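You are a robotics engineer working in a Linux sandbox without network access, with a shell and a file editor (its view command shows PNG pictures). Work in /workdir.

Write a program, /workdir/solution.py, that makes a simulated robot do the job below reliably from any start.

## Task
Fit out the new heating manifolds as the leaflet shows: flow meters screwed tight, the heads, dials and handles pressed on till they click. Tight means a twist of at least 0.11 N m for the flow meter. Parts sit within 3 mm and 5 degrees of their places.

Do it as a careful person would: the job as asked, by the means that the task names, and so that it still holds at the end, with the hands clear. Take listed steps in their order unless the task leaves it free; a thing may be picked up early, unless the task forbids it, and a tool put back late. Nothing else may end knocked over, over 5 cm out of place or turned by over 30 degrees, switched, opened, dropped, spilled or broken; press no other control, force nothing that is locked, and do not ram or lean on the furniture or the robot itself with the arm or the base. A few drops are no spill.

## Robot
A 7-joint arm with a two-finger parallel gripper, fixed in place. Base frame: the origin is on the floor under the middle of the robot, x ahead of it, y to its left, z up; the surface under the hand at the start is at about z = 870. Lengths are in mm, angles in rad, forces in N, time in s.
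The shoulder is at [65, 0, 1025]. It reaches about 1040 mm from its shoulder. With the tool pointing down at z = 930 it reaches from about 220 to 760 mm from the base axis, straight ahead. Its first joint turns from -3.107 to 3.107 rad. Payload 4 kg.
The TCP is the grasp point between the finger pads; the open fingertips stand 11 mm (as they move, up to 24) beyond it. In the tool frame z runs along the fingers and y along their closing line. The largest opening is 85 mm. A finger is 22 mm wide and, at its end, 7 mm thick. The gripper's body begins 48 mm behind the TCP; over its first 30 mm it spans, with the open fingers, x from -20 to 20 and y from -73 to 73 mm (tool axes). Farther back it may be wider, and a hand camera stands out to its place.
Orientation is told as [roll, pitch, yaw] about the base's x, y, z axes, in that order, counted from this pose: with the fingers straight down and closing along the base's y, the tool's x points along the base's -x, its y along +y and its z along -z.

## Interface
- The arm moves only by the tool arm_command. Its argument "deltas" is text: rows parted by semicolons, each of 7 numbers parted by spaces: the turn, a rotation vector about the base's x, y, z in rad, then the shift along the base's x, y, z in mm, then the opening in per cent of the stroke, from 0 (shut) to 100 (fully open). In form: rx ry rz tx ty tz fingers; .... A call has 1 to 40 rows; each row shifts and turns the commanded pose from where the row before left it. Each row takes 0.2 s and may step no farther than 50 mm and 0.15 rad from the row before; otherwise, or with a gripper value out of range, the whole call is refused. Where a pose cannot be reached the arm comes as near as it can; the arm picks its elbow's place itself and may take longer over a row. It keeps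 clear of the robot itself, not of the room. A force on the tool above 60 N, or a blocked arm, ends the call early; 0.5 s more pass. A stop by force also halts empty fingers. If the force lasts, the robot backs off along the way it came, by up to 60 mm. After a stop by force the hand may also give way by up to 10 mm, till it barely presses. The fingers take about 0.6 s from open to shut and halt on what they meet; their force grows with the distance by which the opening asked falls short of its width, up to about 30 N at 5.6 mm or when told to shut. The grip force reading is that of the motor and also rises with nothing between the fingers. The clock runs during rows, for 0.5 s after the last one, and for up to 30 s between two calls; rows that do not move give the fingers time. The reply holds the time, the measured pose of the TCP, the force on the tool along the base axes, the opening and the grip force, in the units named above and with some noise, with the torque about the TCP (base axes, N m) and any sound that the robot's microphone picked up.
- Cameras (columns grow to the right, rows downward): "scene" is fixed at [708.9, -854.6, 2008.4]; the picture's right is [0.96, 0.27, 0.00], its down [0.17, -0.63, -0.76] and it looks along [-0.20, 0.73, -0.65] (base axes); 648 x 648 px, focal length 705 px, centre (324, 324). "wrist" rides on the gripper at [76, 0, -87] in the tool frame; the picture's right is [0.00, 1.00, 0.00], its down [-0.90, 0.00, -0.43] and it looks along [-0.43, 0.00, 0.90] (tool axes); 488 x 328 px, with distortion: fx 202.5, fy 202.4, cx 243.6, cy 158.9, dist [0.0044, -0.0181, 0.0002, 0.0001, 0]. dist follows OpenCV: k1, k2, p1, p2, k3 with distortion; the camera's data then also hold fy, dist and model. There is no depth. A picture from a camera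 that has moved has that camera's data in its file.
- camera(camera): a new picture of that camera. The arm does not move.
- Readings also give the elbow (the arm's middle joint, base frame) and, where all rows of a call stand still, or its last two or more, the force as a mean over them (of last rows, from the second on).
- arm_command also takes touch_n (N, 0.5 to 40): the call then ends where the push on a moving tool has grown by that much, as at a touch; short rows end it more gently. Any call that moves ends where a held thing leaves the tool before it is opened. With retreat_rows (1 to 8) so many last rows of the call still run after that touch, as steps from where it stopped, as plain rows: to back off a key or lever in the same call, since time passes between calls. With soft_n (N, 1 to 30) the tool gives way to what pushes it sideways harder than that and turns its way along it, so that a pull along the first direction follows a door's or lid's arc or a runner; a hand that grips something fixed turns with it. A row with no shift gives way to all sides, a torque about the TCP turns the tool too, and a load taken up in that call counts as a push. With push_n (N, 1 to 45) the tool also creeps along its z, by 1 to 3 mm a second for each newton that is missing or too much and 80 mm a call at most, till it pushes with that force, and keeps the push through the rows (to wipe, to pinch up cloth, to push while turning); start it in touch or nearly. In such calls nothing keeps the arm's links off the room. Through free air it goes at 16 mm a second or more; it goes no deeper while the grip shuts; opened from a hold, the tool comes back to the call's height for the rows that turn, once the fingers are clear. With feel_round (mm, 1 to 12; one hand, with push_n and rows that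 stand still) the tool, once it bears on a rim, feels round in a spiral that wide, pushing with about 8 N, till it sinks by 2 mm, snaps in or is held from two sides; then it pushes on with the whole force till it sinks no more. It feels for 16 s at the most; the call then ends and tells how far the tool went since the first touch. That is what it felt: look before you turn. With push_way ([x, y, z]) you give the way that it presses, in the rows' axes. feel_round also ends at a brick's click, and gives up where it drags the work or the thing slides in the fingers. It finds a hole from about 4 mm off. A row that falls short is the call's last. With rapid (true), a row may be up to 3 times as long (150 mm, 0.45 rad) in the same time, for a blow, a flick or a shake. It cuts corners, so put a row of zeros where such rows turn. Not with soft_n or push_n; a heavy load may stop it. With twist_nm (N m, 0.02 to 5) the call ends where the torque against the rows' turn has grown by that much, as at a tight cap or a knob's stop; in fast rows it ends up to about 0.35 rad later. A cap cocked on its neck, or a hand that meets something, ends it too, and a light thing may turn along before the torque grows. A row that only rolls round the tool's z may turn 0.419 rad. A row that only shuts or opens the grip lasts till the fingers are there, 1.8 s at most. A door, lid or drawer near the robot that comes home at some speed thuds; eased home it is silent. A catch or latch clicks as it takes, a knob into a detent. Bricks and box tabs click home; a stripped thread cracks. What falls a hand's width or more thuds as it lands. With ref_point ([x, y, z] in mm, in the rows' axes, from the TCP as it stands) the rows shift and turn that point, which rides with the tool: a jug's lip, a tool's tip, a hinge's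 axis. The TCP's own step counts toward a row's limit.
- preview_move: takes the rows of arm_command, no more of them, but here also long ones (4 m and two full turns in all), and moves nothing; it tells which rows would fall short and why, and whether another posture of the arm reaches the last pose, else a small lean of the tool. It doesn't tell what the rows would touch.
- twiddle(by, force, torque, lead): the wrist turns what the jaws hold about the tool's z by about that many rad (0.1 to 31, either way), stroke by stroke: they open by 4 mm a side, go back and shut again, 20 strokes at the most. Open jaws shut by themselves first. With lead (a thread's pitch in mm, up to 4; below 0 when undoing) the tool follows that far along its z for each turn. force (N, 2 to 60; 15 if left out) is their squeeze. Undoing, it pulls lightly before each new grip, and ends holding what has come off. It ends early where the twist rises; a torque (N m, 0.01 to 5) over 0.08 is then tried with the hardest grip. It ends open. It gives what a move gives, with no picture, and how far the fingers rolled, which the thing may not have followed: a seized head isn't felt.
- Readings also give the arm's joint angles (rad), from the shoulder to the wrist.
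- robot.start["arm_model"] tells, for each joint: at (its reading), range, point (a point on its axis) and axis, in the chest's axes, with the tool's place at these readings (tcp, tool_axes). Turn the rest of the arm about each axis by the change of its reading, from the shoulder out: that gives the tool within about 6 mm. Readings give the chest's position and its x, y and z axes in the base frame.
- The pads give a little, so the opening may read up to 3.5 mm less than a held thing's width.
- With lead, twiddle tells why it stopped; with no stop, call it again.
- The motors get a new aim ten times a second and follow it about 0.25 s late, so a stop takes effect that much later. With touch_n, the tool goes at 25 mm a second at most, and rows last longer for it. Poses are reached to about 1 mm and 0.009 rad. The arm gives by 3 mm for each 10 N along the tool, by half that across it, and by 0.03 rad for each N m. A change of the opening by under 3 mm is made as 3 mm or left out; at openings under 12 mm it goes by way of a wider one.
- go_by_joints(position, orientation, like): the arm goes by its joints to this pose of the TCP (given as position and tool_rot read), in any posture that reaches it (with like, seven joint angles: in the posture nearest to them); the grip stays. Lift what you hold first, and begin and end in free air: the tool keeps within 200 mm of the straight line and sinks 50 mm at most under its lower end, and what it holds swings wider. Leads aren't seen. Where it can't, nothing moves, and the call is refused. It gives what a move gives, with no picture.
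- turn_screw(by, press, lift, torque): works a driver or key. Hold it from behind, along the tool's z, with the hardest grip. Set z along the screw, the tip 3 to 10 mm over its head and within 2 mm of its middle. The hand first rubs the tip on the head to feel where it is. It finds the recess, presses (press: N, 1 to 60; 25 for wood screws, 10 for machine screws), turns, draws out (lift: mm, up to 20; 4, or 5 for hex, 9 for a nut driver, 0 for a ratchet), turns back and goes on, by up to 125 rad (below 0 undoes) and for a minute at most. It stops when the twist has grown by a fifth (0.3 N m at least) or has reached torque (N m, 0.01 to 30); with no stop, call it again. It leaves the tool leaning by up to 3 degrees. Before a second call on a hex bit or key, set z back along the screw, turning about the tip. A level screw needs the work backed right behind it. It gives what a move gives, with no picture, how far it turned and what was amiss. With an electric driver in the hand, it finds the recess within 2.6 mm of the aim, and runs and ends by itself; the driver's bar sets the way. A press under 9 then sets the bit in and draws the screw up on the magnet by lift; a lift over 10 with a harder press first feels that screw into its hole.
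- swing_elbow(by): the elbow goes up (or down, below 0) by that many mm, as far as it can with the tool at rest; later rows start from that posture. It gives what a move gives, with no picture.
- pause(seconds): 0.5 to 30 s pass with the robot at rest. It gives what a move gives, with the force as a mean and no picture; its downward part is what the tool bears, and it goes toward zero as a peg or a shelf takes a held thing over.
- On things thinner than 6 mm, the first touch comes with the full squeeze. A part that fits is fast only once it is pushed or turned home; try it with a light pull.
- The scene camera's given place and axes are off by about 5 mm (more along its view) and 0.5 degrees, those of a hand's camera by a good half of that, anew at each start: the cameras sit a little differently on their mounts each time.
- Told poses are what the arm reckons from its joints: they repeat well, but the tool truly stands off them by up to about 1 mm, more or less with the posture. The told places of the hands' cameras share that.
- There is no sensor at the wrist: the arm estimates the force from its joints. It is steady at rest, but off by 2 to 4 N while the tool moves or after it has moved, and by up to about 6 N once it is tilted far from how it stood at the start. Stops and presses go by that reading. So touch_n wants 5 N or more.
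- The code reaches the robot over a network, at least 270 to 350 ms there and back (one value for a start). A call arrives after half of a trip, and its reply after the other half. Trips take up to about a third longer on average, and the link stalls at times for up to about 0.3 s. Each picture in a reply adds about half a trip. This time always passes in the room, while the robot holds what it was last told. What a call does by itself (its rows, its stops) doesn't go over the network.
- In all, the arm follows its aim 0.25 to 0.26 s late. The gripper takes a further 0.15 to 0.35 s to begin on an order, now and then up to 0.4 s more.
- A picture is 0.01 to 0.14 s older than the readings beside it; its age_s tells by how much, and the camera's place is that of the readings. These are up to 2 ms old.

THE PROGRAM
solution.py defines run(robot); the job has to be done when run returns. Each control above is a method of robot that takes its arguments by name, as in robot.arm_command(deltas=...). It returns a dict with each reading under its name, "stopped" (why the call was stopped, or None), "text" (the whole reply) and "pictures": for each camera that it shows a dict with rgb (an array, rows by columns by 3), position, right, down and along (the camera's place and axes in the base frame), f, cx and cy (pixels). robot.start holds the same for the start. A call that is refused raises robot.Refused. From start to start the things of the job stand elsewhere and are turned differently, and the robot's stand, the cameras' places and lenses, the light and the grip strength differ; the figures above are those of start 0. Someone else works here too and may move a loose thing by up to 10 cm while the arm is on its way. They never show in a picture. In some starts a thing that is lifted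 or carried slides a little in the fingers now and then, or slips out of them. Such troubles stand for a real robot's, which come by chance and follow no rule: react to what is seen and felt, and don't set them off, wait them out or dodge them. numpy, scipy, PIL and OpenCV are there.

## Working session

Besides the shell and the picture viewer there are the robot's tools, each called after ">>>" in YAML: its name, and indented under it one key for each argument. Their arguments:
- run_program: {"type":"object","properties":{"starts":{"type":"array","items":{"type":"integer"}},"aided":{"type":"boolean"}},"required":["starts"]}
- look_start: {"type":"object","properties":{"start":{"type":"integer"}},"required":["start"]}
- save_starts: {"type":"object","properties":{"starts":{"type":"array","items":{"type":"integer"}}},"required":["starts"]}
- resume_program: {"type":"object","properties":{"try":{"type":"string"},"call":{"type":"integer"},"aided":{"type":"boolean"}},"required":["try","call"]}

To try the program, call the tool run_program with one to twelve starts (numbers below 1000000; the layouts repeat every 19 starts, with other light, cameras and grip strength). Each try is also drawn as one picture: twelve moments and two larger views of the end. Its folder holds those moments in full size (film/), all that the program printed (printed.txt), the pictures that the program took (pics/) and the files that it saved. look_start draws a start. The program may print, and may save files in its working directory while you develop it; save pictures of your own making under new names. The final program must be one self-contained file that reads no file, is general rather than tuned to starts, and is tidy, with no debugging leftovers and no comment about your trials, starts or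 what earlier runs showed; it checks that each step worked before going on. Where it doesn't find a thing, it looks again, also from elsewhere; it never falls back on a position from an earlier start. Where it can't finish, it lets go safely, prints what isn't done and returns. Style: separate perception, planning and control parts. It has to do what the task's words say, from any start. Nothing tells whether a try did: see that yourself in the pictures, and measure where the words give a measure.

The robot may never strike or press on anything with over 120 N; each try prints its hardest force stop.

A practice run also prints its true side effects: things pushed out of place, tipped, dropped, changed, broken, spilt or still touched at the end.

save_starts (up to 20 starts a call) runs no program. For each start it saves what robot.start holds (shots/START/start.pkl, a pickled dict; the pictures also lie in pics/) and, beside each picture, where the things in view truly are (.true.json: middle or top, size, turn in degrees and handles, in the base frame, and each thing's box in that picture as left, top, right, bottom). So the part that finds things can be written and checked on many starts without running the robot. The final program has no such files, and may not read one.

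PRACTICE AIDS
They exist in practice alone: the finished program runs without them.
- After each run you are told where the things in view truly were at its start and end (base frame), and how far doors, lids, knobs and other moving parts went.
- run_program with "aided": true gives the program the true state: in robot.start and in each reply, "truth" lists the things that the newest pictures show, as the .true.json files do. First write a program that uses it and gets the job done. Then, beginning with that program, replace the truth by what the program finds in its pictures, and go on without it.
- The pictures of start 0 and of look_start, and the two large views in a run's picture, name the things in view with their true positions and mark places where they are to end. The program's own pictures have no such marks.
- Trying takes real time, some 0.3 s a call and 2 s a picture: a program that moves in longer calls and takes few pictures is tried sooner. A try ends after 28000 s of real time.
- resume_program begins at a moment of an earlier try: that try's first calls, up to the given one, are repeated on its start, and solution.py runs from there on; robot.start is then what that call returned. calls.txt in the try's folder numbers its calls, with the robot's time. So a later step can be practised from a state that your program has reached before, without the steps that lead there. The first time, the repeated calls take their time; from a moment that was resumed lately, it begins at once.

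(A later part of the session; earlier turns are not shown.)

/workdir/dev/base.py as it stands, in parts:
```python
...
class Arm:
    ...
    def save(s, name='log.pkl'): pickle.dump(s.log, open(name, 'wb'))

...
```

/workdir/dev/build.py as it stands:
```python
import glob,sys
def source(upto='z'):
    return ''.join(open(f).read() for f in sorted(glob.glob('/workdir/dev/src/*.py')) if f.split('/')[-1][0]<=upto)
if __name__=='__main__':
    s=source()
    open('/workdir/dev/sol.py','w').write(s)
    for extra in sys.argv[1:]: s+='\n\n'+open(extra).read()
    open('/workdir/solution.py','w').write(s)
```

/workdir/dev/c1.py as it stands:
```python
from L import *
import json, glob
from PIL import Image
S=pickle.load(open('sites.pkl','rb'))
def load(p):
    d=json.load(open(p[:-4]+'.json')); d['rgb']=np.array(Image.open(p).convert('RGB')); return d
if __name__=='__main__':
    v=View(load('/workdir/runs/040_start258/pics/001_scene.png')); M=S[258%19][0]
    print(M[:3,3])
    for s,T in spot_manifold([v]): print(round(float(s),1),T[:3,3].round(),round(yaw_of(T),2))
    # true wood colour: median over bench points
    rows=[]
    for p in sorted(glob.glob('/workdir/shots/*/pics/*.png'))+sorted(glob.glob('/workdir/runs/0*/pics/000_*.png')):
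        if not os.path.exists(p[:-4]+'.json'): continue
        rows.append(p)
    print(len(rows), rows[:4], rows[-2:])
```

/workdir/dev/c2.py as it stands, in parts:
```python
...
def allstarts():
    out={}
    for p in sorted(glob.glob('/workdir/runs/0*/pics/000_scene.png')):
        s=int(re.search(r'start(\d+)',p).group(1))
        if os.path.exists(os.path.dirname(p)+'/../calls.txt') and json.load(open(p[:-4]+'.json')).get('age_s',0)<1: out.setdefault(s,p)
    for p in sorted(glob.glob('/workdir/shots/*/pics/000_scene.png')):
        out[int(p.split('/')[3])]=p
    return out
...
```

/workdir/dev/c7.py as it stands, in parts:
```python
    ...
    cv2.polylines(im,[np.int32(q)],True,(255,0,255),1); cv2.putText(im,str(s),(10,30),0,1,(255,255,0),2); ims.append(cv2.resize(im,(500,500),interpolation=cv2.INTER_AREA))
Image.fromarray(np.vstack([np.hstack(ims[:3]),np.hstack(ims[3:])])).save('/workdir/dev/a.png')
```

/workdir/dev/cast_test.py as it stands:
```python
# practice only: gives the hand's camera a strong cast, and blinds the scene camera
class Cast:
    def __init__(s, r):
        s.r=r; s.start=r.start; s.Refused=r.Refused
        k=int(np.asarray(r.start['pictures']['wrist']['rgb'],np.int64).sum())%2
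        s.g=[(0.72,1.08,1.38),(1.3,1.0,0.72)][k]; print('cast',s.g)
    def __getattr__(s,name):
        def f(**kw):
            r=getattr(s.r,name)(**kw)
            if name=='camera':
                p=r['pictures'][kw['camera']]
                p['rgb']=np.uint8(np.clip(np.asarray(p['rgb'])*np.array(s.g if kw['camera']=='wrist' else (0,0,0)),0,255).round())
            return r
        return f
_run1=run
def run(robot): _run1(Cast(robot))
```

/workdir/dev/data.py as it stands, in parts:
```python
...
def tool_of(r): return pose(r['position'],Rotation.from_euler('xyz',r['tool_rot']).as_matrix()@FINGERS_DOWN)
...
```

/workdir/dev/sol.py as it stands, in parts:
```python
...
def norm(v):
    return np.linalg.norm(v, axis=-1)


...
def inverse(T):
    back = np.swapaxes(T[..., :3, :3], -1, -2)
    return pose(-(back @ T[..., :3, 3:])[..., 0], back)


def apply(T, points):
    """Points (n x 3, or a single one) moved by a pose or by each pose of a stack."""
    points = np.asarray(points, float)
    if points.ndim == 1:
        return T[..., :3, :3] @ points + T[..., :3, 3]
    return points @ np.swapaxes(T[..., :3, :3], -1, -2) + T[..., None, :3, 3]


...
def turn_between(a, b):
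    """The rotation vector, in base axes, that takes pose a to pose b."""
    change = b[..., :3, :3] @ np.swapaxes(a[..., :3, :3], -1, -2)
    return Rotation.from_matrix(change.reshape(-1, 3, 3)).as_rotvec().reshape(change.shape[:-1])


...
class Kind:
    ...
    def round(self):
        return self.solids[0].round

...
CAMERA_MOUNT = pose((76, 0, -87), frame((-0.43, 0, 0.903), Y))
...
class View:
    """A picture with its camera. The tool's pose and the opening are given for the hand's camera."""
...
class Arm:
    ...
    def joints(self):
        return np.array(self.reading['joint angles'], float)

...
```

>>> run_program:
  starts: [6162,258,6152,6042,6020,6023,6030]
  aided: true

```text
start 6162: the program ran to its end; ended at 2491 s after 908 calls; force stops 0; side effects: none; picture: runs/054_start6162/film.png
truly, at the start (base frame, mm): valve insert middle [526.0, -254.0, 888.0], turned 46.0 degrees; valve insert middle [580.0, -390.0, 888.0], turned 77.0 degrees; valve insert middle [506.0, -452.0, 888.0], turned 2.0 degrees; valve insert middle [692.0, -113.0, 888.0], turned 125.0 degrees; flow meter middle [533.0, -332.0, 883.0], turned -57.0 degrees; valve head middle [34.0, -685.0, 890.0], turned 176.0 degrees; flow meter middle [593.0, 7.0, 883.0], turned -67.0 degrees; valve head middle [227.0, -735.0, 890.0], turned -58.0 degrees; flow meter middle [674.0, -210.0, 883.0], turned -172.0 degrees; valve head middle [-10.0, -586.0, 890.0], turned -164.0 degrees; flow meter middle [400.0, -493.0, 883.0], turned 115.0 degrees; valve head middle [222.0, -585.0, 890.0], turned -19.0 degrees; dial thermometer middle [658.0, -52.0, 886.0], turned -6.0 degrees; wing handle middle [121.0, -698.0, 878.0], turned 47.0 degrees; dial thermometer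 middle [492.0, -147.0, 895.0], turned 165.0 degrees; wing handle middle [84.0, -531.0, 878.0], turned -29.0 degrees
truly, at the end (base frame, mm): flow meter middle [323.0, -302.0, 967.0], turned 30.0 degrees; valve head middle [294.0, -450.0, 964.0], turned -96.0 degrees; flow meter middle [217.0, -408.0, 967.0], turned -173.0 degrees; valve head middle [330.0, -414.0, 964.0], turned -78.0 degrees; flow meter middle [288.0, -337.0, 967.0], turned -23.0 degrees; valve head middle [259.0, -485.0, 963.0], turned -87.0 degrees; flow meter middle [252.0, -373.0, 967.0], turned -101.0 degrees; valve head middle [365.0, -379.0, 964.0], turned 95.0 degrees; dial thermometer middle [364.0, -261.0, 946.0], turned 129.0 degrees; wing handle middle [410.0, -215.0, 950.0], turned -135.0 degrees; dial thermometer middle [424.0, -320.0, 946.0], turned 106.0 degrees; wing handle middle [470.0, -274.0, 950.0], turned -135.0 degrees; brackets drawer middle [636.0, -560.0, 1063.0], slid to 0.0 (shut 0.0, open 160.0); dowels drawer middle [636.0, -560.0, 1145.0], slid to 0.0 (shut 0.0, open 160.0); nickel bars drawer middle [761.0, -435.0, 1063.0], slid to 0.0 (shut 0.0, open 160.0); brass pulls drawer middle [761.0, -435.0, 1145.0], slid to 0.0 (shut 0.0, open 160.0)
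truly, parts that move: brackets drawer slides from 0 (shut) to 160 (open) mm: 0 at the start, 0 to 0 on the way, 0 at the end; dowels drawer slides from 0 (shut) to 160 (open) mm: 0 at the start, 0 to 0 on the way, 0 at the end; nickel bars drawer slides from 0 (shut) to 160 (open) mm: 0 at the start, 0 to 0 on the way, 0 at the end; brass pulls drawer slides from 0 (shut) to 160 (open) mm: 0 at the start, 0 to 0 on the way, 0 at the end
cast (0.72, 1.08, 1.38)
All parts are fitted.

start 258: the program ran to its end; ended at 2254 s after 856 calls; force stops 0; side effects: none; picture: runs/054_start258/film.png
truly, at the start (base frame, mm): valve insert middle [564.0, 354.0, 888.0], turned 17.0 degrees; valve insert middle [333.0, 255.0, 888.0], turned 64.0 degrees; valve insert middle [654.0, 193.0, 888.0], turned 21.0 degrees; valve insert middle [375.0, 600.0, 888.0], turned -149.0 degrees; flow meter middle [327.0, 399.0, 883.0], turned -96.0 degrees; valve head middle [472.0, -353.0, 890.0], turned -110.0 degrees; flow meter middle [324.0, 177.0, 886.0], turned -135.0 degrees; valve head middle [573.0, -318.0, 890.0], turned 101.0 degrees; flow meter middle [591.0, 154.0, 883.0], turned 98.0 degrees; valve head middle [424.0, -210.0, 890.0], turned 111.0 degrees; flow meter middle [321.0, 326.0, 883.0], turned -97.0 degrees; valve head middle [573.0, -107.0, 890.0], turned 85.0 degrees; dial thermometer middle [636.0, 373.0, 886.0], turned 143.0 degrees; wing handle middle [398.0, -335.0, 878.0], turned 90.0 degrees; dial thermometer middle [434.0, 167.0, 898.0], turned 56.0 degrees; wing handle middle [430.0, -457.0, 878.0], turned -157.0 degrees
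truly, at the end (base frame, mm): flow meter middle [392.0, -35.0, 967.0], turned 38.0 degrees; valve head middle [476.0, -60.0, 964.0], turned -32.0 degrees; flow meter middle [392.0, 115.0, 967.0], turned -174.0 degrees; valve head middle [476.0, -10.0, 964.0], turned 176.0 degrees; flow meter middle [392.0, 65.0, 967.0], turned -43.0 degrees; valve head middle [476.0, 40.0, 964.0], turned 23.0 degrees; flow meter middle [392.0, 15.0, 967.0], turned 152.0 degrees; valve head middle [476.0, 90.0, 964.0], turned -14.0 degrees; dial thermometer middle [392.0, 173.0, 946.0], turned 12.0 degrees; wing handle middle [392.0, 238.0, 950.0], turned 90.0 degrees; dial thermometer middle [476.0, 173.0, 946.0], turned 25.0 degrees; wing handle middle [476.0, 238.0, 950.0], turned 90.0 degrees; brackets drawer middle [796.0, 154.0, 1063.0], slid to 0.0 (shut 0.0, open 160.0); dowels drawer middle [796.0, 154.0, 1145.0], slid to 0.0 (shut 0.0, open 160.0); coach screws drawer middle [796.0, 154.0, 981.0], slid to 0.0 (shut 0.0, open 160.0); nickel bars drawer middle [796.0, 331.0, 1063.0], slid to 0.0 (shut 0.0, open 160.0)
truly, parts that move: brackets drawer slides from 0 (shut) to 160 (open) mm: 0 at the start, 0 to 0 on the way, 0 at the end; dowels drawer slides from 0 (shut) to 160 (open) mm: 0 at the start, 0 to 0 on the way, 0 at the end; coach screws drawer slides from 0 (shut) to 160 (open) mm: 0 at the start, 0 to 0 on the way, 0 at the end; nickel bars drawer slides from 0 (shut) to 160 (open) mm: 0 at the start, 0 to 0 on the way, 0 at the end
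cast (1.3, 1.0, 0.72)
All parts are fitted.

start 6152: the program ran to its end; ended at 2094 s after 780 calls; force stops 0; side effects: none; picture: runs/054_start6152/film.png
truly, at the start (base frame, mm): valve insert middle [383.0, 403.0, 888.0], turned 81.0 degrees; valve insert middle [692.0, 145.0, 888.0], turned 55.0 degrees; valve insert middle [396.0, 451.0, 888.0], turned -138.0 degrees; valve insert middle [390.0, 188.0, 888.0], turned 119.0 degrees; flow meter middle [590.0, 321.0, 883.0], turned -79.0 degrees; valve head middle [485.0, -398.0, 890.0], turned -15.0 degrees; flow meter middle [464.0, 434.0, 883.0], turned -111.0 degrees; valve head middle [678.0, -85.0, 890.0], turned 13.0 degrees; flow meter middle [544.0, 421.0, 883.0], turned -156.0 degrees; valve head middle [455.0, -523.0, 890.0], turned 123.0 degrees; flow meter middle [588.0, 192.0, 883.0], turned 125.0 degrees; valve head middle [596.0, -121.0, 890.0], turned 6.0 degrees; dial thermometer middle [380.0, 302.0, 883.0], turned -98.0 degrees; wing handle middle [663.0, -201.0, 878.0], turned -18.0 degrees; dial thermometer middle [607.0, 249.0, 886.0], turned 5.0 degrees; wing handle middle [583.0, -476.0, 878.0], turned -70.0 degrees
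truly, at the end (base frame, mm): flow meter middle [442.0, -35.0, 967.0], turned 21.0 degrees; valve head middle [526.0, -110.0, 964.0], turned 136.0 degrees; flow meter middle [442.0, -85.0, 967.0], turned 156.0 degrees; valve head middle [526.0, -60.0, 964.0], turned 26.0 degrees; flow meter middle [442.0, -135.0, 967.0], turned -129.0 degrees; valve head middle [526.0, -160.0, 964.0], turned 15.0 degrees; flow meter middle [442.0, 15.0, 967.0], turned -165.0 degrees; valve head middle [526.0, -10.0, 964.0], turned -9.0 degrees; dial thermometer middle [442.0, 73.0, 946.0], turned -56.0 degrees; wing handle middle [442.0, 138.0, 950.0], turned 90.0 degrees; dial thermometer middle [526.0, 73.0, 946.0], turned 71.0 degrees; wing handle middle [526.0, 138.0, 950.0], turned 90.0 degrees; brackets drawer middle [846.0, 54.0, 1063.0], slid to 0.0 (shut 0.0, open 160.0); dowels drawer middle [846.0, 54.0, 1145.0], slid to 0.0 (shut 0.0, open 160.0); jointing biscuit middle [806.0, -82.0, 1130.0], turned -88.0 degrees; coach screws drawer middle [846.0, 54.0, 981.0], slid to 0.0 (shut 0.0, open 160.0)
truly, parts that move: nickel bars drawer slides from 0 (shut) to 160 (open) mm: 0 at the start, 0 to 0 on the way, 0 at the end; mirror plates drawer slides from 0 (shut) to 160 (open) mm: 0 at the start, 0 to 0 on the way, 0 at the end; keys drawer slides from 0 (shut) to 160 (open) mm: -0 at the start, -0 to -0 on the way, -0 at the end; washers drawer slides from 0 (shut) to 160 (open) mm: 0 at the start, 0 to 0 on the way, 0 at the end; inserts drawer slides from 0 (shut) to 160 (open) mm: 0 at the start, 0 to 0 on the way, 0 at the end; red packer drawer slides from 0 (shut) to 160 (open) mm: 0 at the start, 0 to 0 on the way, 0 at the end; top bolts drawer slides from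 0 (shut) to 160 (open) mm: 0 at the start, 0 to 0 on the way, 0 at the end; wedges drawer slides from 0 (shut) to 160 (open) mm: 0 at the start, 0 to 0 on the way, 0 at the end
cast (0.72, 1.08, 1.38)
All parts are fitted.

start 6042: the program ran to its end; ended at 2447 s after 924 calls; force stops 0; side effects: none; picture: runs/054_start6042/film.png
truly, at the start (base frame, mm): valve insert middle [292.0, 478.0, 888.0], turned 49.0 degrees; valve insert middle [146.0, 354.0, 888.0], turned -173.0 degrees; valve insert middle [-51.0, 535.0, 888.0], turned -155.0 degrees; valve insert middle [-30.0, 510.0, 881.0], turned 36.0 degrees; flow meter middle [238.0, 302.0, 895.0], turned 149.0 degrees; valve head middle [629.0, -11.0, 890.0], turned 9.0 degrees; flow meter middle [190.0, 396.0, 883.0], turned 149.0 degrees; valve head middle [600.0, 171.0, 890.0], turned 51.0 degrees; flow meter middle [226.0, 505.0, 883.0], turned 142.0 degrees; valve head middle [680.0, 77.0, 890.0], turned 174.0 degrees; flow meter middle [332.0, 425.0, 883.0], turned 19.0 degrees; valve head middle [511.0, 326.0, 890.0], turned -133.0 degrees; dial thermometer middle [11.0, 589.0, 886.0], turned -47.0 degrees; wing handle middle [703.0, -171.0, 878.0], turned 109.0 degrees; dial thermometer middle [102.0, 582.0, 886.0], turned -70.0 degrees; wing handle middle [786.0, 69.0, 878.0], turned -126.0 degrees
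truly, at the end (base frame, mm): flow meter middle [337.0, 146.0, 967.0], turned 118.0 degrees; valve head middle [379.0, 224.0, 964.0], turned -13.0 degrees; flow meter middle [302.0, 182.0, 967.0], turned -86.0 degrees; valve head middle [344.0, 259.0, 964.0], turned -135.0 degrees; flow meter middle [267.0, 217.0, 967.0], turned 115.0 degrees; valve head middle [414.0, 188.0, 964.0], turned 159.0 degrees; flow meter middle [373.0, 111.0, 967.0], turned -66.0 degrees; valve head middle [450.0, 153.0, 964.0], turned 152.0 degrees; dial thermometer middle [225.0, 258.0, 946.0], turned -78.0 degrees; wing handle middle [180.0, 304.0, 950.0], turned 135.0 degrees; dial thermometer middle [285.0, 318.0, 946.0], turned 139.0 degrees; wing handle middle [239.0, 363.0, 950.0], turned -45.0 degrees; brackets drawer middle [524.0, 530.0, 1063.0], slid to 0.0 (shut 0.0, open 160.0); dowels drawer middle [524.0, 530.0, 1145.0], slid to 0.0 (shut 0.0, open 160.0); nickel bars drawer middle [399.0, 655.0, 1063.0], slid to 0.0 (shut 0.0, open 160.0); brass pulls drawer middle [399.0, 655.0, 1145.0], slid to 0.0 (shut 0.0, open 160.0)
truly, parts that move: brackets drawer slides from 0 (shut) to 160 (open) mm: 0 at the start, 0 to 0 on the way, 0 at the end; dowels drawer slides from 0 (shut) to 160 (open) mm: 0 at the start, 0 to 0 on the way, 0 at the end; nickel bars drawer slides from 0 (shut) to 160 (open) mm: 0 at the start, 0 to 0 on the way, 0 at the end; brass pulls drawer slides from 0 (shut) to 160 (open) mm: 0 at the start, 0 to 0 on the way, 0 at the end
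cast (1.3, 1.0, 0.72)
All parts are fitted.

start 6020: the program ran to its end; ended at 2450 s after 943 calls; force stops 0; side effects: none; picture: runs/054_start6020/film.png
truly, at the start (base frame, mm): valve insert middle [659.0, 288.0, 888.0], turned -12.0 degrees; valve insert middle [452.0, 248.0, 888.0], turned -116.0 degrees; valve insert middle [335.0, 87.0, 888.0], turned 34.0 degrees; valve insert middle [558.0, 304.0, 888.0], turned 9.0 degrees; flow meter middle [328.0, 343.0, 883.0], turned -82.0 degrees; valve head middle [370.0, -294.0, 890.0], turned 141.0 degrees; flow meter middle [567.0, 120.0, 883.0], turned 178.0 degrees; valve head middle [608.0, -416.0, 890.0], turned -155.0 degrees; flow meter middle [529.0, 31.0, 887.0], turned 25.0 degrees; valve head middle [571.0, -87.0, 890.0], turned -152.0 degrees; flow meter middle [430.0, 141.0, 895.0], turned 97.0 degrees; valve head middle [531.0, -312.0, 890.0], turned 15.0 degrees; dial thermometer middle [340.0, 465.0, 883.0], turned 41.0 degrees; wing handle middle [475.0, -222.0, 878.0], turned -131.0 degrees; dial thermometer middle [322.0, 181.0, 890.0], turned -90.0 degrees; wing handle middle [476.0, -407.0, 878.0], turned 172.0 degrees
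truly, at the end (base frame, mm): flow meter middle [392.0, -85.0, 967.0], turned 50.0 degrees; valve head middle [476.0, -10.0, 964.0], turned -136.0 degrees; flow meter middle [392.0, -35.0, 967.0], turned -136.0 degrees; valve head middle [476.0, -60.0, 963.0], turned 100.0 degrees; flow meter middle [392.0, 65.0, 967.0], turned 107.0 degrees; valve head middle [476.0, -110.0, 964.0], turned 14.0 degrees; flow meter middle [392.0, 15.0, 967.0], turned 2.0 degrees; valve head middle [476.0, 40.0, 964.0], turned 64.0 degrees; dial thermometer middle [392.0, 123.0, 946.0], turned 149.0 degrees; wing handle middle [392.0, 188.0, 950.0], turned 90.0 degrees; dial thermometer middle [476.0, 123.0, 946.0], turned 62.0 degrees; wing handle middle [476.0, 188.0, 950.0], turned 90.0 degrees; nickel bars drawer middle [796.0, 281.0, 1063.0], slid to 0.0 (shut 0.0, open 160.0); brass pulls drawer middle [796.0, 281.0, 1145.0], slid to 0.0 (shut 0.0, open 160.0); brackets drawer middle [796.0, 104.0, 1063.0], slid to 0.0 (shut 0.0, open 160.0); dowels drawer middle [796.0, 104.0, 1145.0], slid to 0.0 (shut 0.0, open 160.0)
truly, parts that move: nickel bars drawer slides from 0 (shut) to 160 (open) mm: 0 at the start, 0 to 0 on the way, 0 at the end; brass pulls drawer slides from 0 (shut) to 160 (open) mm: 0 at the start, 0 to 0 on the way, 0 at the end; brackets drawer slides from 0 (shut) to 160 (open) mm: 0 at the start, 0 to 0 on the way, 0 at the end; dowels drawer slides from 0 (shut) to 160 (open) mm: 0 at the start, 0 to 0 on the way, 0 at the end
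cast (1.3, 1.0, 0.72)
All parts are fitted.

start 6023: the program ran to its end; ended at 2319 s after 898 calls; force stops 0; side effects: none; picture: runs/054_start6023/film.png
truly, at the start (base frame, mm): valve insert middle [292.0, 478.0, 888.0], turned 49.0 degrees; valve insert middle [146.0, 354.0, 888.0], turned -173.0 degrees; valve insert middle [-51.0, 535.0, 888.0], turned -155.0 degrees; valve insert middle [-30.0, 510.0, 881.0], turned 36.0 degrees; flow meter middle [239.0, 302.0, 895.0], turned 149.0 degrees; valve head middle [629.0, -11.0, 890.0], turned 9.0 degrees; flow meter middle [190.0, 396.0, 883.0], turned 149.0 degrees; valve head middle [600.0, 171.0, 890.0], turned 51.0 degrees; flow meter middle [226.0, 505.0, 883.0], turned 142.0 degrees; valve head middle [680.0, 77.0, 890.0], turned 173.0 degrees; flow meter middle [332.0, 425.0, 883.0], turned 18.0 degrees; valve head middle [511.0, 326.0, 890.0], turned -133.0 degrees; dial thermometer middle [11.0, 589.0, 886.0], turned -47.0 degrees; wing handle middle [703.0, -171.0, 878.0], turned 109.0 degrees; dial thermometer middle [103.0, 582.0, 886.0], turned -70.0 degrees; wing handle middle [786.0, 69.0, 878.0], turned -126.0 degrees
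truly, at the end (base frame, mm): flow meter middle [337.0, 146.0, 967.0], turned -55.0 degrees; valve head middle [414.0, 188.0, 964.0], turned -59.0 degrees; flow meter middle [267.0, 217.0, 967.0], turned -118.0 degrees; valve head middle [344.0, 259.0, 964.0], turned -66.0 degrees; flow meter middle [302.0, 182.0, 967.0], turned 157.0 degrees; valve head middle [450.0, 153.0, 964.0], turned 159.0 degrees; flow meter middle [373.0, 111.0, 967.0], turned 147.0 degrees; valve head middle [379.0, 223.0, 964.0], turned -60.0 degrees; dial thermometer middle [226.0, 258.0, 946.0], turned -136.0 degrees; wing handle middle [180.0, 304.0, 950.0], turned 135.0 degrees; dial thermometer middle [285.0, 317.0, 946.0], turned 148.0 degrees; wing handle middle [239.0, 363.0, 950.0], turned -45.0 degrees; nickel bars drawer middle [399.0, 655.0, 1063.0], slid to 0.0 (shut 0.0, open 160.0); brass pulls drawer middle [399.0, 655.0, 1145.0], slid to 0.0 (shut 0.0, open 160.0); brackets drawer middle [524.0, 530.0, 1063.0], slid to 0.0 (shut 0.0, open 160.0); dowels drawer middle [524.0, 530.0, 1145.0], slid to 0.0 (shut 0.0, open 160.0)
truly, parts that move: washers drawer slides from 0 (shut) to 160 (open) mm: 0 at the start, 0 to 0 on the way, 0 at the end; nickel bars drawer slides from 0 (shut) to 160 (open) mm: 0 at the start, 0 to 0 on the way, 0 at the end; mending drawer slides from 0 (shut) to 160 (open) mm: 0 at the start, 0 to 0 on the way, 0 at the end; mirror plates drawer slides from 0 (shut) to 160 (open) mm: 0 at the start, 0 to 0 on the way, 0 at the end; coach screws drawer slides from 0 (shut) to 160 (open) mm: 0 at the start, 0 to 0 on the way, 0 at the end; keys drawer slides from 0 (shut) to 160 (open) mm: -0 at the start, -0 to -0 on the way, -0 at the end;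 inserts drawer slides from 0 (shut) to 160 (open) mm: 0 at the start, 0 to 0 on the way, 0 at the end; top bolts drawer slides from 0 (shut) to 160 (open) mm: 0 at the start, 0 to 0 on the way, 0 at the end
cast (0.72, 1.08, 1.38)
All parts are fitted.

start 6030: the program ran to its end; ended at 2392 s after 856 calls; force stops 0; side effects: none; picture: runs/054_start6030/film.png
truly, at the start (base frame, mm): valve insert middle [342.0, 633.0, 888.0], turned 18.0 degrees; valve insert middle [459.0, 535.0, 888.0], turned 151.0 degrees; valve insert middle [-10.0, 634.0, 888.0], turned -27.0 degrees; valve insert middle [201.0, 624.0, 888.0], turned -94.0 degrees; flow meter middle [163.0, 687.0, 883.0], turned -168.0 degrees; valve head middle [661.0, -88.0, 890.0], turned 169.0 degrees; flow meter middle [434.0, 408.0, 883.0], turned -11.0 degrees; valve head middle [644.0, 273.0, 890.0], turned -10.0 degrees; flow meter middle [257.0, 599.0, 883.0], turned -153.0 degrees; valve head middle [520.0, 25.0, 890.0], turned -43.0 degrees; flow meter middle [97.0, 709.0, 883.0], turned 43.0 degrees; valve head middle [414.0, 112.0, 890.0], turned -34.0 degrees; dial thermometer middle [251.0, 437.0, 898.0], turned 67.0 degrees; wing handle middle [574.0, 149.0, 878.0], turned -52.0 degrees; dial thermometer middle [356.0, 463.0, 886.0], turned 21.0 degrees; wing handle middle [696.0, 102.0, 878.0], turned -10.0 degrees
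truly, at the end (base frame, mm): flow meter middle [373.0, 253.0, 967.0], turned 50.0 degrees; valve head middle [485.0, 259.0, 964.0], turned 112.0 degrees; flow meter middle [302.0, 323.0, 967.0], turned 98.0 degrees; valve head middle [414.0, 330.0, 964.0], turned 113.0 degrees; flow meter middle [337.0, 288.0, 967.0], turned 44.0 degrees; valve head middle [450.0, 294.0, 964.0], turned -68.0 degrees; flow meter middle [408.0, 217.0, 967.0], turned -164.0 degrees; valve head middle [379.0, 365.0, 964.0], turned -31.0 degrees; dial thermometer middle [261.0, 364.0, 946.0], turned 98.0 degrees; wing handle middle [215.0, 410.0, 950.0], turned -45.0 degrees; dial thermometer middle [320.0, 424.0, 946.0], turned -123.0 degrees; wing handle middle [274.0, 470.0, 950.0], turned 135.0 degrees; nickel bars drawer middle [435.0, 761.0, 1063.0], slid to 0.0 (shut 0.0, open 160.0); brass pulls drawer middle [435.0, 761.0, 1145.0], slid to 0.0 (shut 0.0, open 160.0); brackets drawer middle [560.0, 636.0, 1063.0], slid to 0.0 (shut 0.0, open 160.0); dowels drawer middle [560.0, 636.0, 1145.0], slid to 0.0 (shut 0.0, open 160.0)
truly, parts that move: washers drawer slides from 0 (shut) to 160 (open) mm: 0 at the start, 0 to 0 on the way, 0 at the end; coach screws drawer slides from 0 (shut) to 160 (open) mm: 0 at the start, 0 to 0 on the way, 0 at the end; brackets drawer slides from 0 (shut) to 160 (open) mm: 0 at the start, 0 to 0 on the way, 0 at the end; mending drawer slides from 0 (shut) to 160 (open) mm: 0 at the start, 0 to 0 on the way, 0 at the end; mirror plates drawer slides from 0 (shut) to 160 (open) mm: 0 at the start, 0 to 0 on the way, 0 at the end; keys drawer slides from 0 (shut) to 160 (open) mm: -0 at the start, -0 to -0 on the way, -0 at the end; wedge pins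 drawer slides from 0 (shut) to 160 (open) mm: 0 at the start, 0 to 0 on the way, 0 at the end; blue packer drawer slides from 0 (shut) to 160 (open) mm: 0 at the start, 0 to 0 on the way, 0 at the end
cast (0.72, 1.08, 1.38)
All parts are fitted.
```

```bash
cd /workdir/dev; export OMP_NUM_THREADS=1; cp -r src src_w16a
grep -h "TROUBLE\|LOST\|SEARCH\|NONE\|SHORT\|TRAWL\|CRASH\|THUMB\|False" ../runs/054_start*/trace.txt | cut -c1-120 | grep -v "slipped out\|not where it was" | head -20
cat > c10.py <<'E'
from c2 import *
R=pickle.load(open('casts.pkl','rb'))
rows=[]
for s in allstarts():
    f=f'/workdir/shots/{s}/start.pkl'
    if not os.path.exists(f): continue
    st=pickle.load(open(f,'rb')); p=st['pictures']['wrist']; g=p['rgb'].astype(np.float32).mean(2)
    hf=g-cv2.GaussianBlur(g,(0,0),1.0); noise=np.median(np.abs(hf[:180]))
    d1=np.abs(cv2.Sobel(cv2.GaussianBlur(g,(0,0),0.5),cv2.CV_32F,1,0)); d2=np.abs(cv2.Sobel(cv2.GaussianBlur(g,(0,0),2),cv2.CV_32F,1,0))
    sharp=np.percentile(d1,99.5)/np.percentile(d2,99.5)
    cam=inverse(tool_of(st))@View(p,gains=1).told
    w=R[s][1] if R[s][1] is not None else [np.nan]*3
    rows.append([s,w[2],noise,sharp,(p['rgb'][:180].max(2)>250).mean(),np.percentile(g,1),p['f'],p['dist'][0],p['dist'][1],norm(cam[:3,3]-CAMERA_MOUNT[:3,3]),np.degrees(norm(turn_between(cam,CAMERA_MOUNT))),st['chest position'][2],norm(np.array(st['tool_rot'][:2])),st['position'][2],p['rgb'].shape[1],st['grip_width']])
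a=np.array(rows); np.save('c10.npy',a)
for k,n in enumerate('wood noise sharp clipped black f k1 k2 mount mountdeg chest tilt z size width'.split(),1):
    b=a[np.isfinite(a[:,k])]; o=np.argsort(b[:,k]); print(n,np.percentile(b[:,k],[0,2,50,98,100]).round(3).tolist(),'lo',b[o[:4],0].astype(int).tolist(),'hi',b[o[::-1][:4],0].astype(int).tolist())
E
python c10.py
```

```text
833 2208s   THUMB
wood [4.346, 4.554, 4.937, 5.193, 5.38] lo [0, 5004, 6061, 6201] hi [6196, 6180, 6211, 6060]
noise [0.651, 0.734, 1.132, 1.736, 2.01] lo [6147, 6158, 5004, 6189] hi [5011, 6202, 5030, 5027]
sharp [1.65, 1.753, 2.141, 2.479, 2.642] lo [6156, 6172, 6094, 0] hi [3, 6108, 5021, 6124]
clipped [0.0, 0.0, 0.002, 0.067, 0.121] lo [6218, 0, 6215, 6214] hi [5055, 6069, 6180, 5039]
black [4.0, 5.667, 10.667, 18.667, 21.0] lo [6004, 13, 6190, 6020] hi [6213, 5055, 6107, 6196]
f [202.5, 202.5, 202.5, 202.5, 202.5] lo [1, 10, 0, 2] hi [6219, 6218, 6217, 6216]
k1 [0.004, 0.004, 0.004, 0.004, 0.004] lo [1, 10, 0, 2] hi [6219, 6218, 6217, 6216]
k2 [-0.018, -0.018, -0.018, -0.018, -0.018] lo [1, 10, 0, 2] hi [6219, 6218, 6217, 6216]
mount [0.144, 0.224, 0.715, 1.214, 1.315] lo [104, 5048, 6104, 6145] hi [6177, 6045, 6165, 5050]
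mountdeg [0.017, 0.031, 0.091, 0.174, 0.204] lo [104, 6068, 5, 6141] hi [6187, 6197, 6165, 6134]
chest [1024.5, 1024.6, 1024.8, 1025.0, 1025.1] lo [5004, 6007, 113, 6212] hi [6119, 112, 115, 6111]
tilt [0.0, 0.0, 0.0, 0.004, 0.009] lo [6217, 6216, 6215, 2] hi [10, 6161, 6030, 6167]
z [1117.7, 1118.2, 1161.1, 1219.628, 1242.5] lo [6198, 9, 258, 6213] hi [5017, 6063, 6051, 6080]
size [488.0, 488.0, 488.0, 488.0, 488.0] lo [1, 10, 0, 2] hi [6219, 6218, 6217, 6216]
width [85.0, 85.0, 85.2, 85.3, 85.3] lo [6, 9, 5002, 5015] hi [10, 0, 6217, 6106]
```

```bash
cd /workdir/dev; export OMP_NUM_THREADS=1; cat > c11.py <<'E'
from c2 import *
P=[]
for s in allstarts():
    f=f'/workdir/shots/{s}/start.pkl'
    if os.path.exists(f):
        st=pickle.load(open(f,'rb')); P.append([s,*apply(inverse(S[s%19][0]),np.array(st['position'])),*st['joint angles']])
P=np.array(P); np.set_printoptions(suppress=True); print(P.min(0).round(2)); print(P.max(0).round(2)); print(P[np.argsort(-P[:,1])[:3],:4].round()); print(P[np.argsort(-P[:,4])[:3],[0]],P[np.argsort(-P[:,4])[:3],4])
ims=[]
for s in (5004,6061,6196,5055,6180,5011,6156,5014,5030):
    im=load(f'/workdir/shots/{s}/pics/000_wrist.png')['rgb'].copy(); cv2.putText(im,str(s),(10,300),0,1,(255,255,0),2); ims.append(im)
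Image.fromarray(np.vstack([np.hstack(ims[i:i+3]) for i in (0,3,6)])).save('/workdir/dev/a.png')
E
python c11.py; python build.py rec.py
```

```text
[   0.   -285.32 -416.17  246.56   -2.34   -0.67   -1.83    1.1    -0.64
    1.52   -2.96]
[6219.     79.67  331.99  372.29    2.27    0.63    1.98    1.58    0.68
    1.94    2.84]
[[  10.   80.  -81.  247.]
 [5056.   75.  -87.  247.]
 [6120.   73.  -21.  248.]]
[6192. 6181. 6081.] [2.267 2.238 2.234]
```

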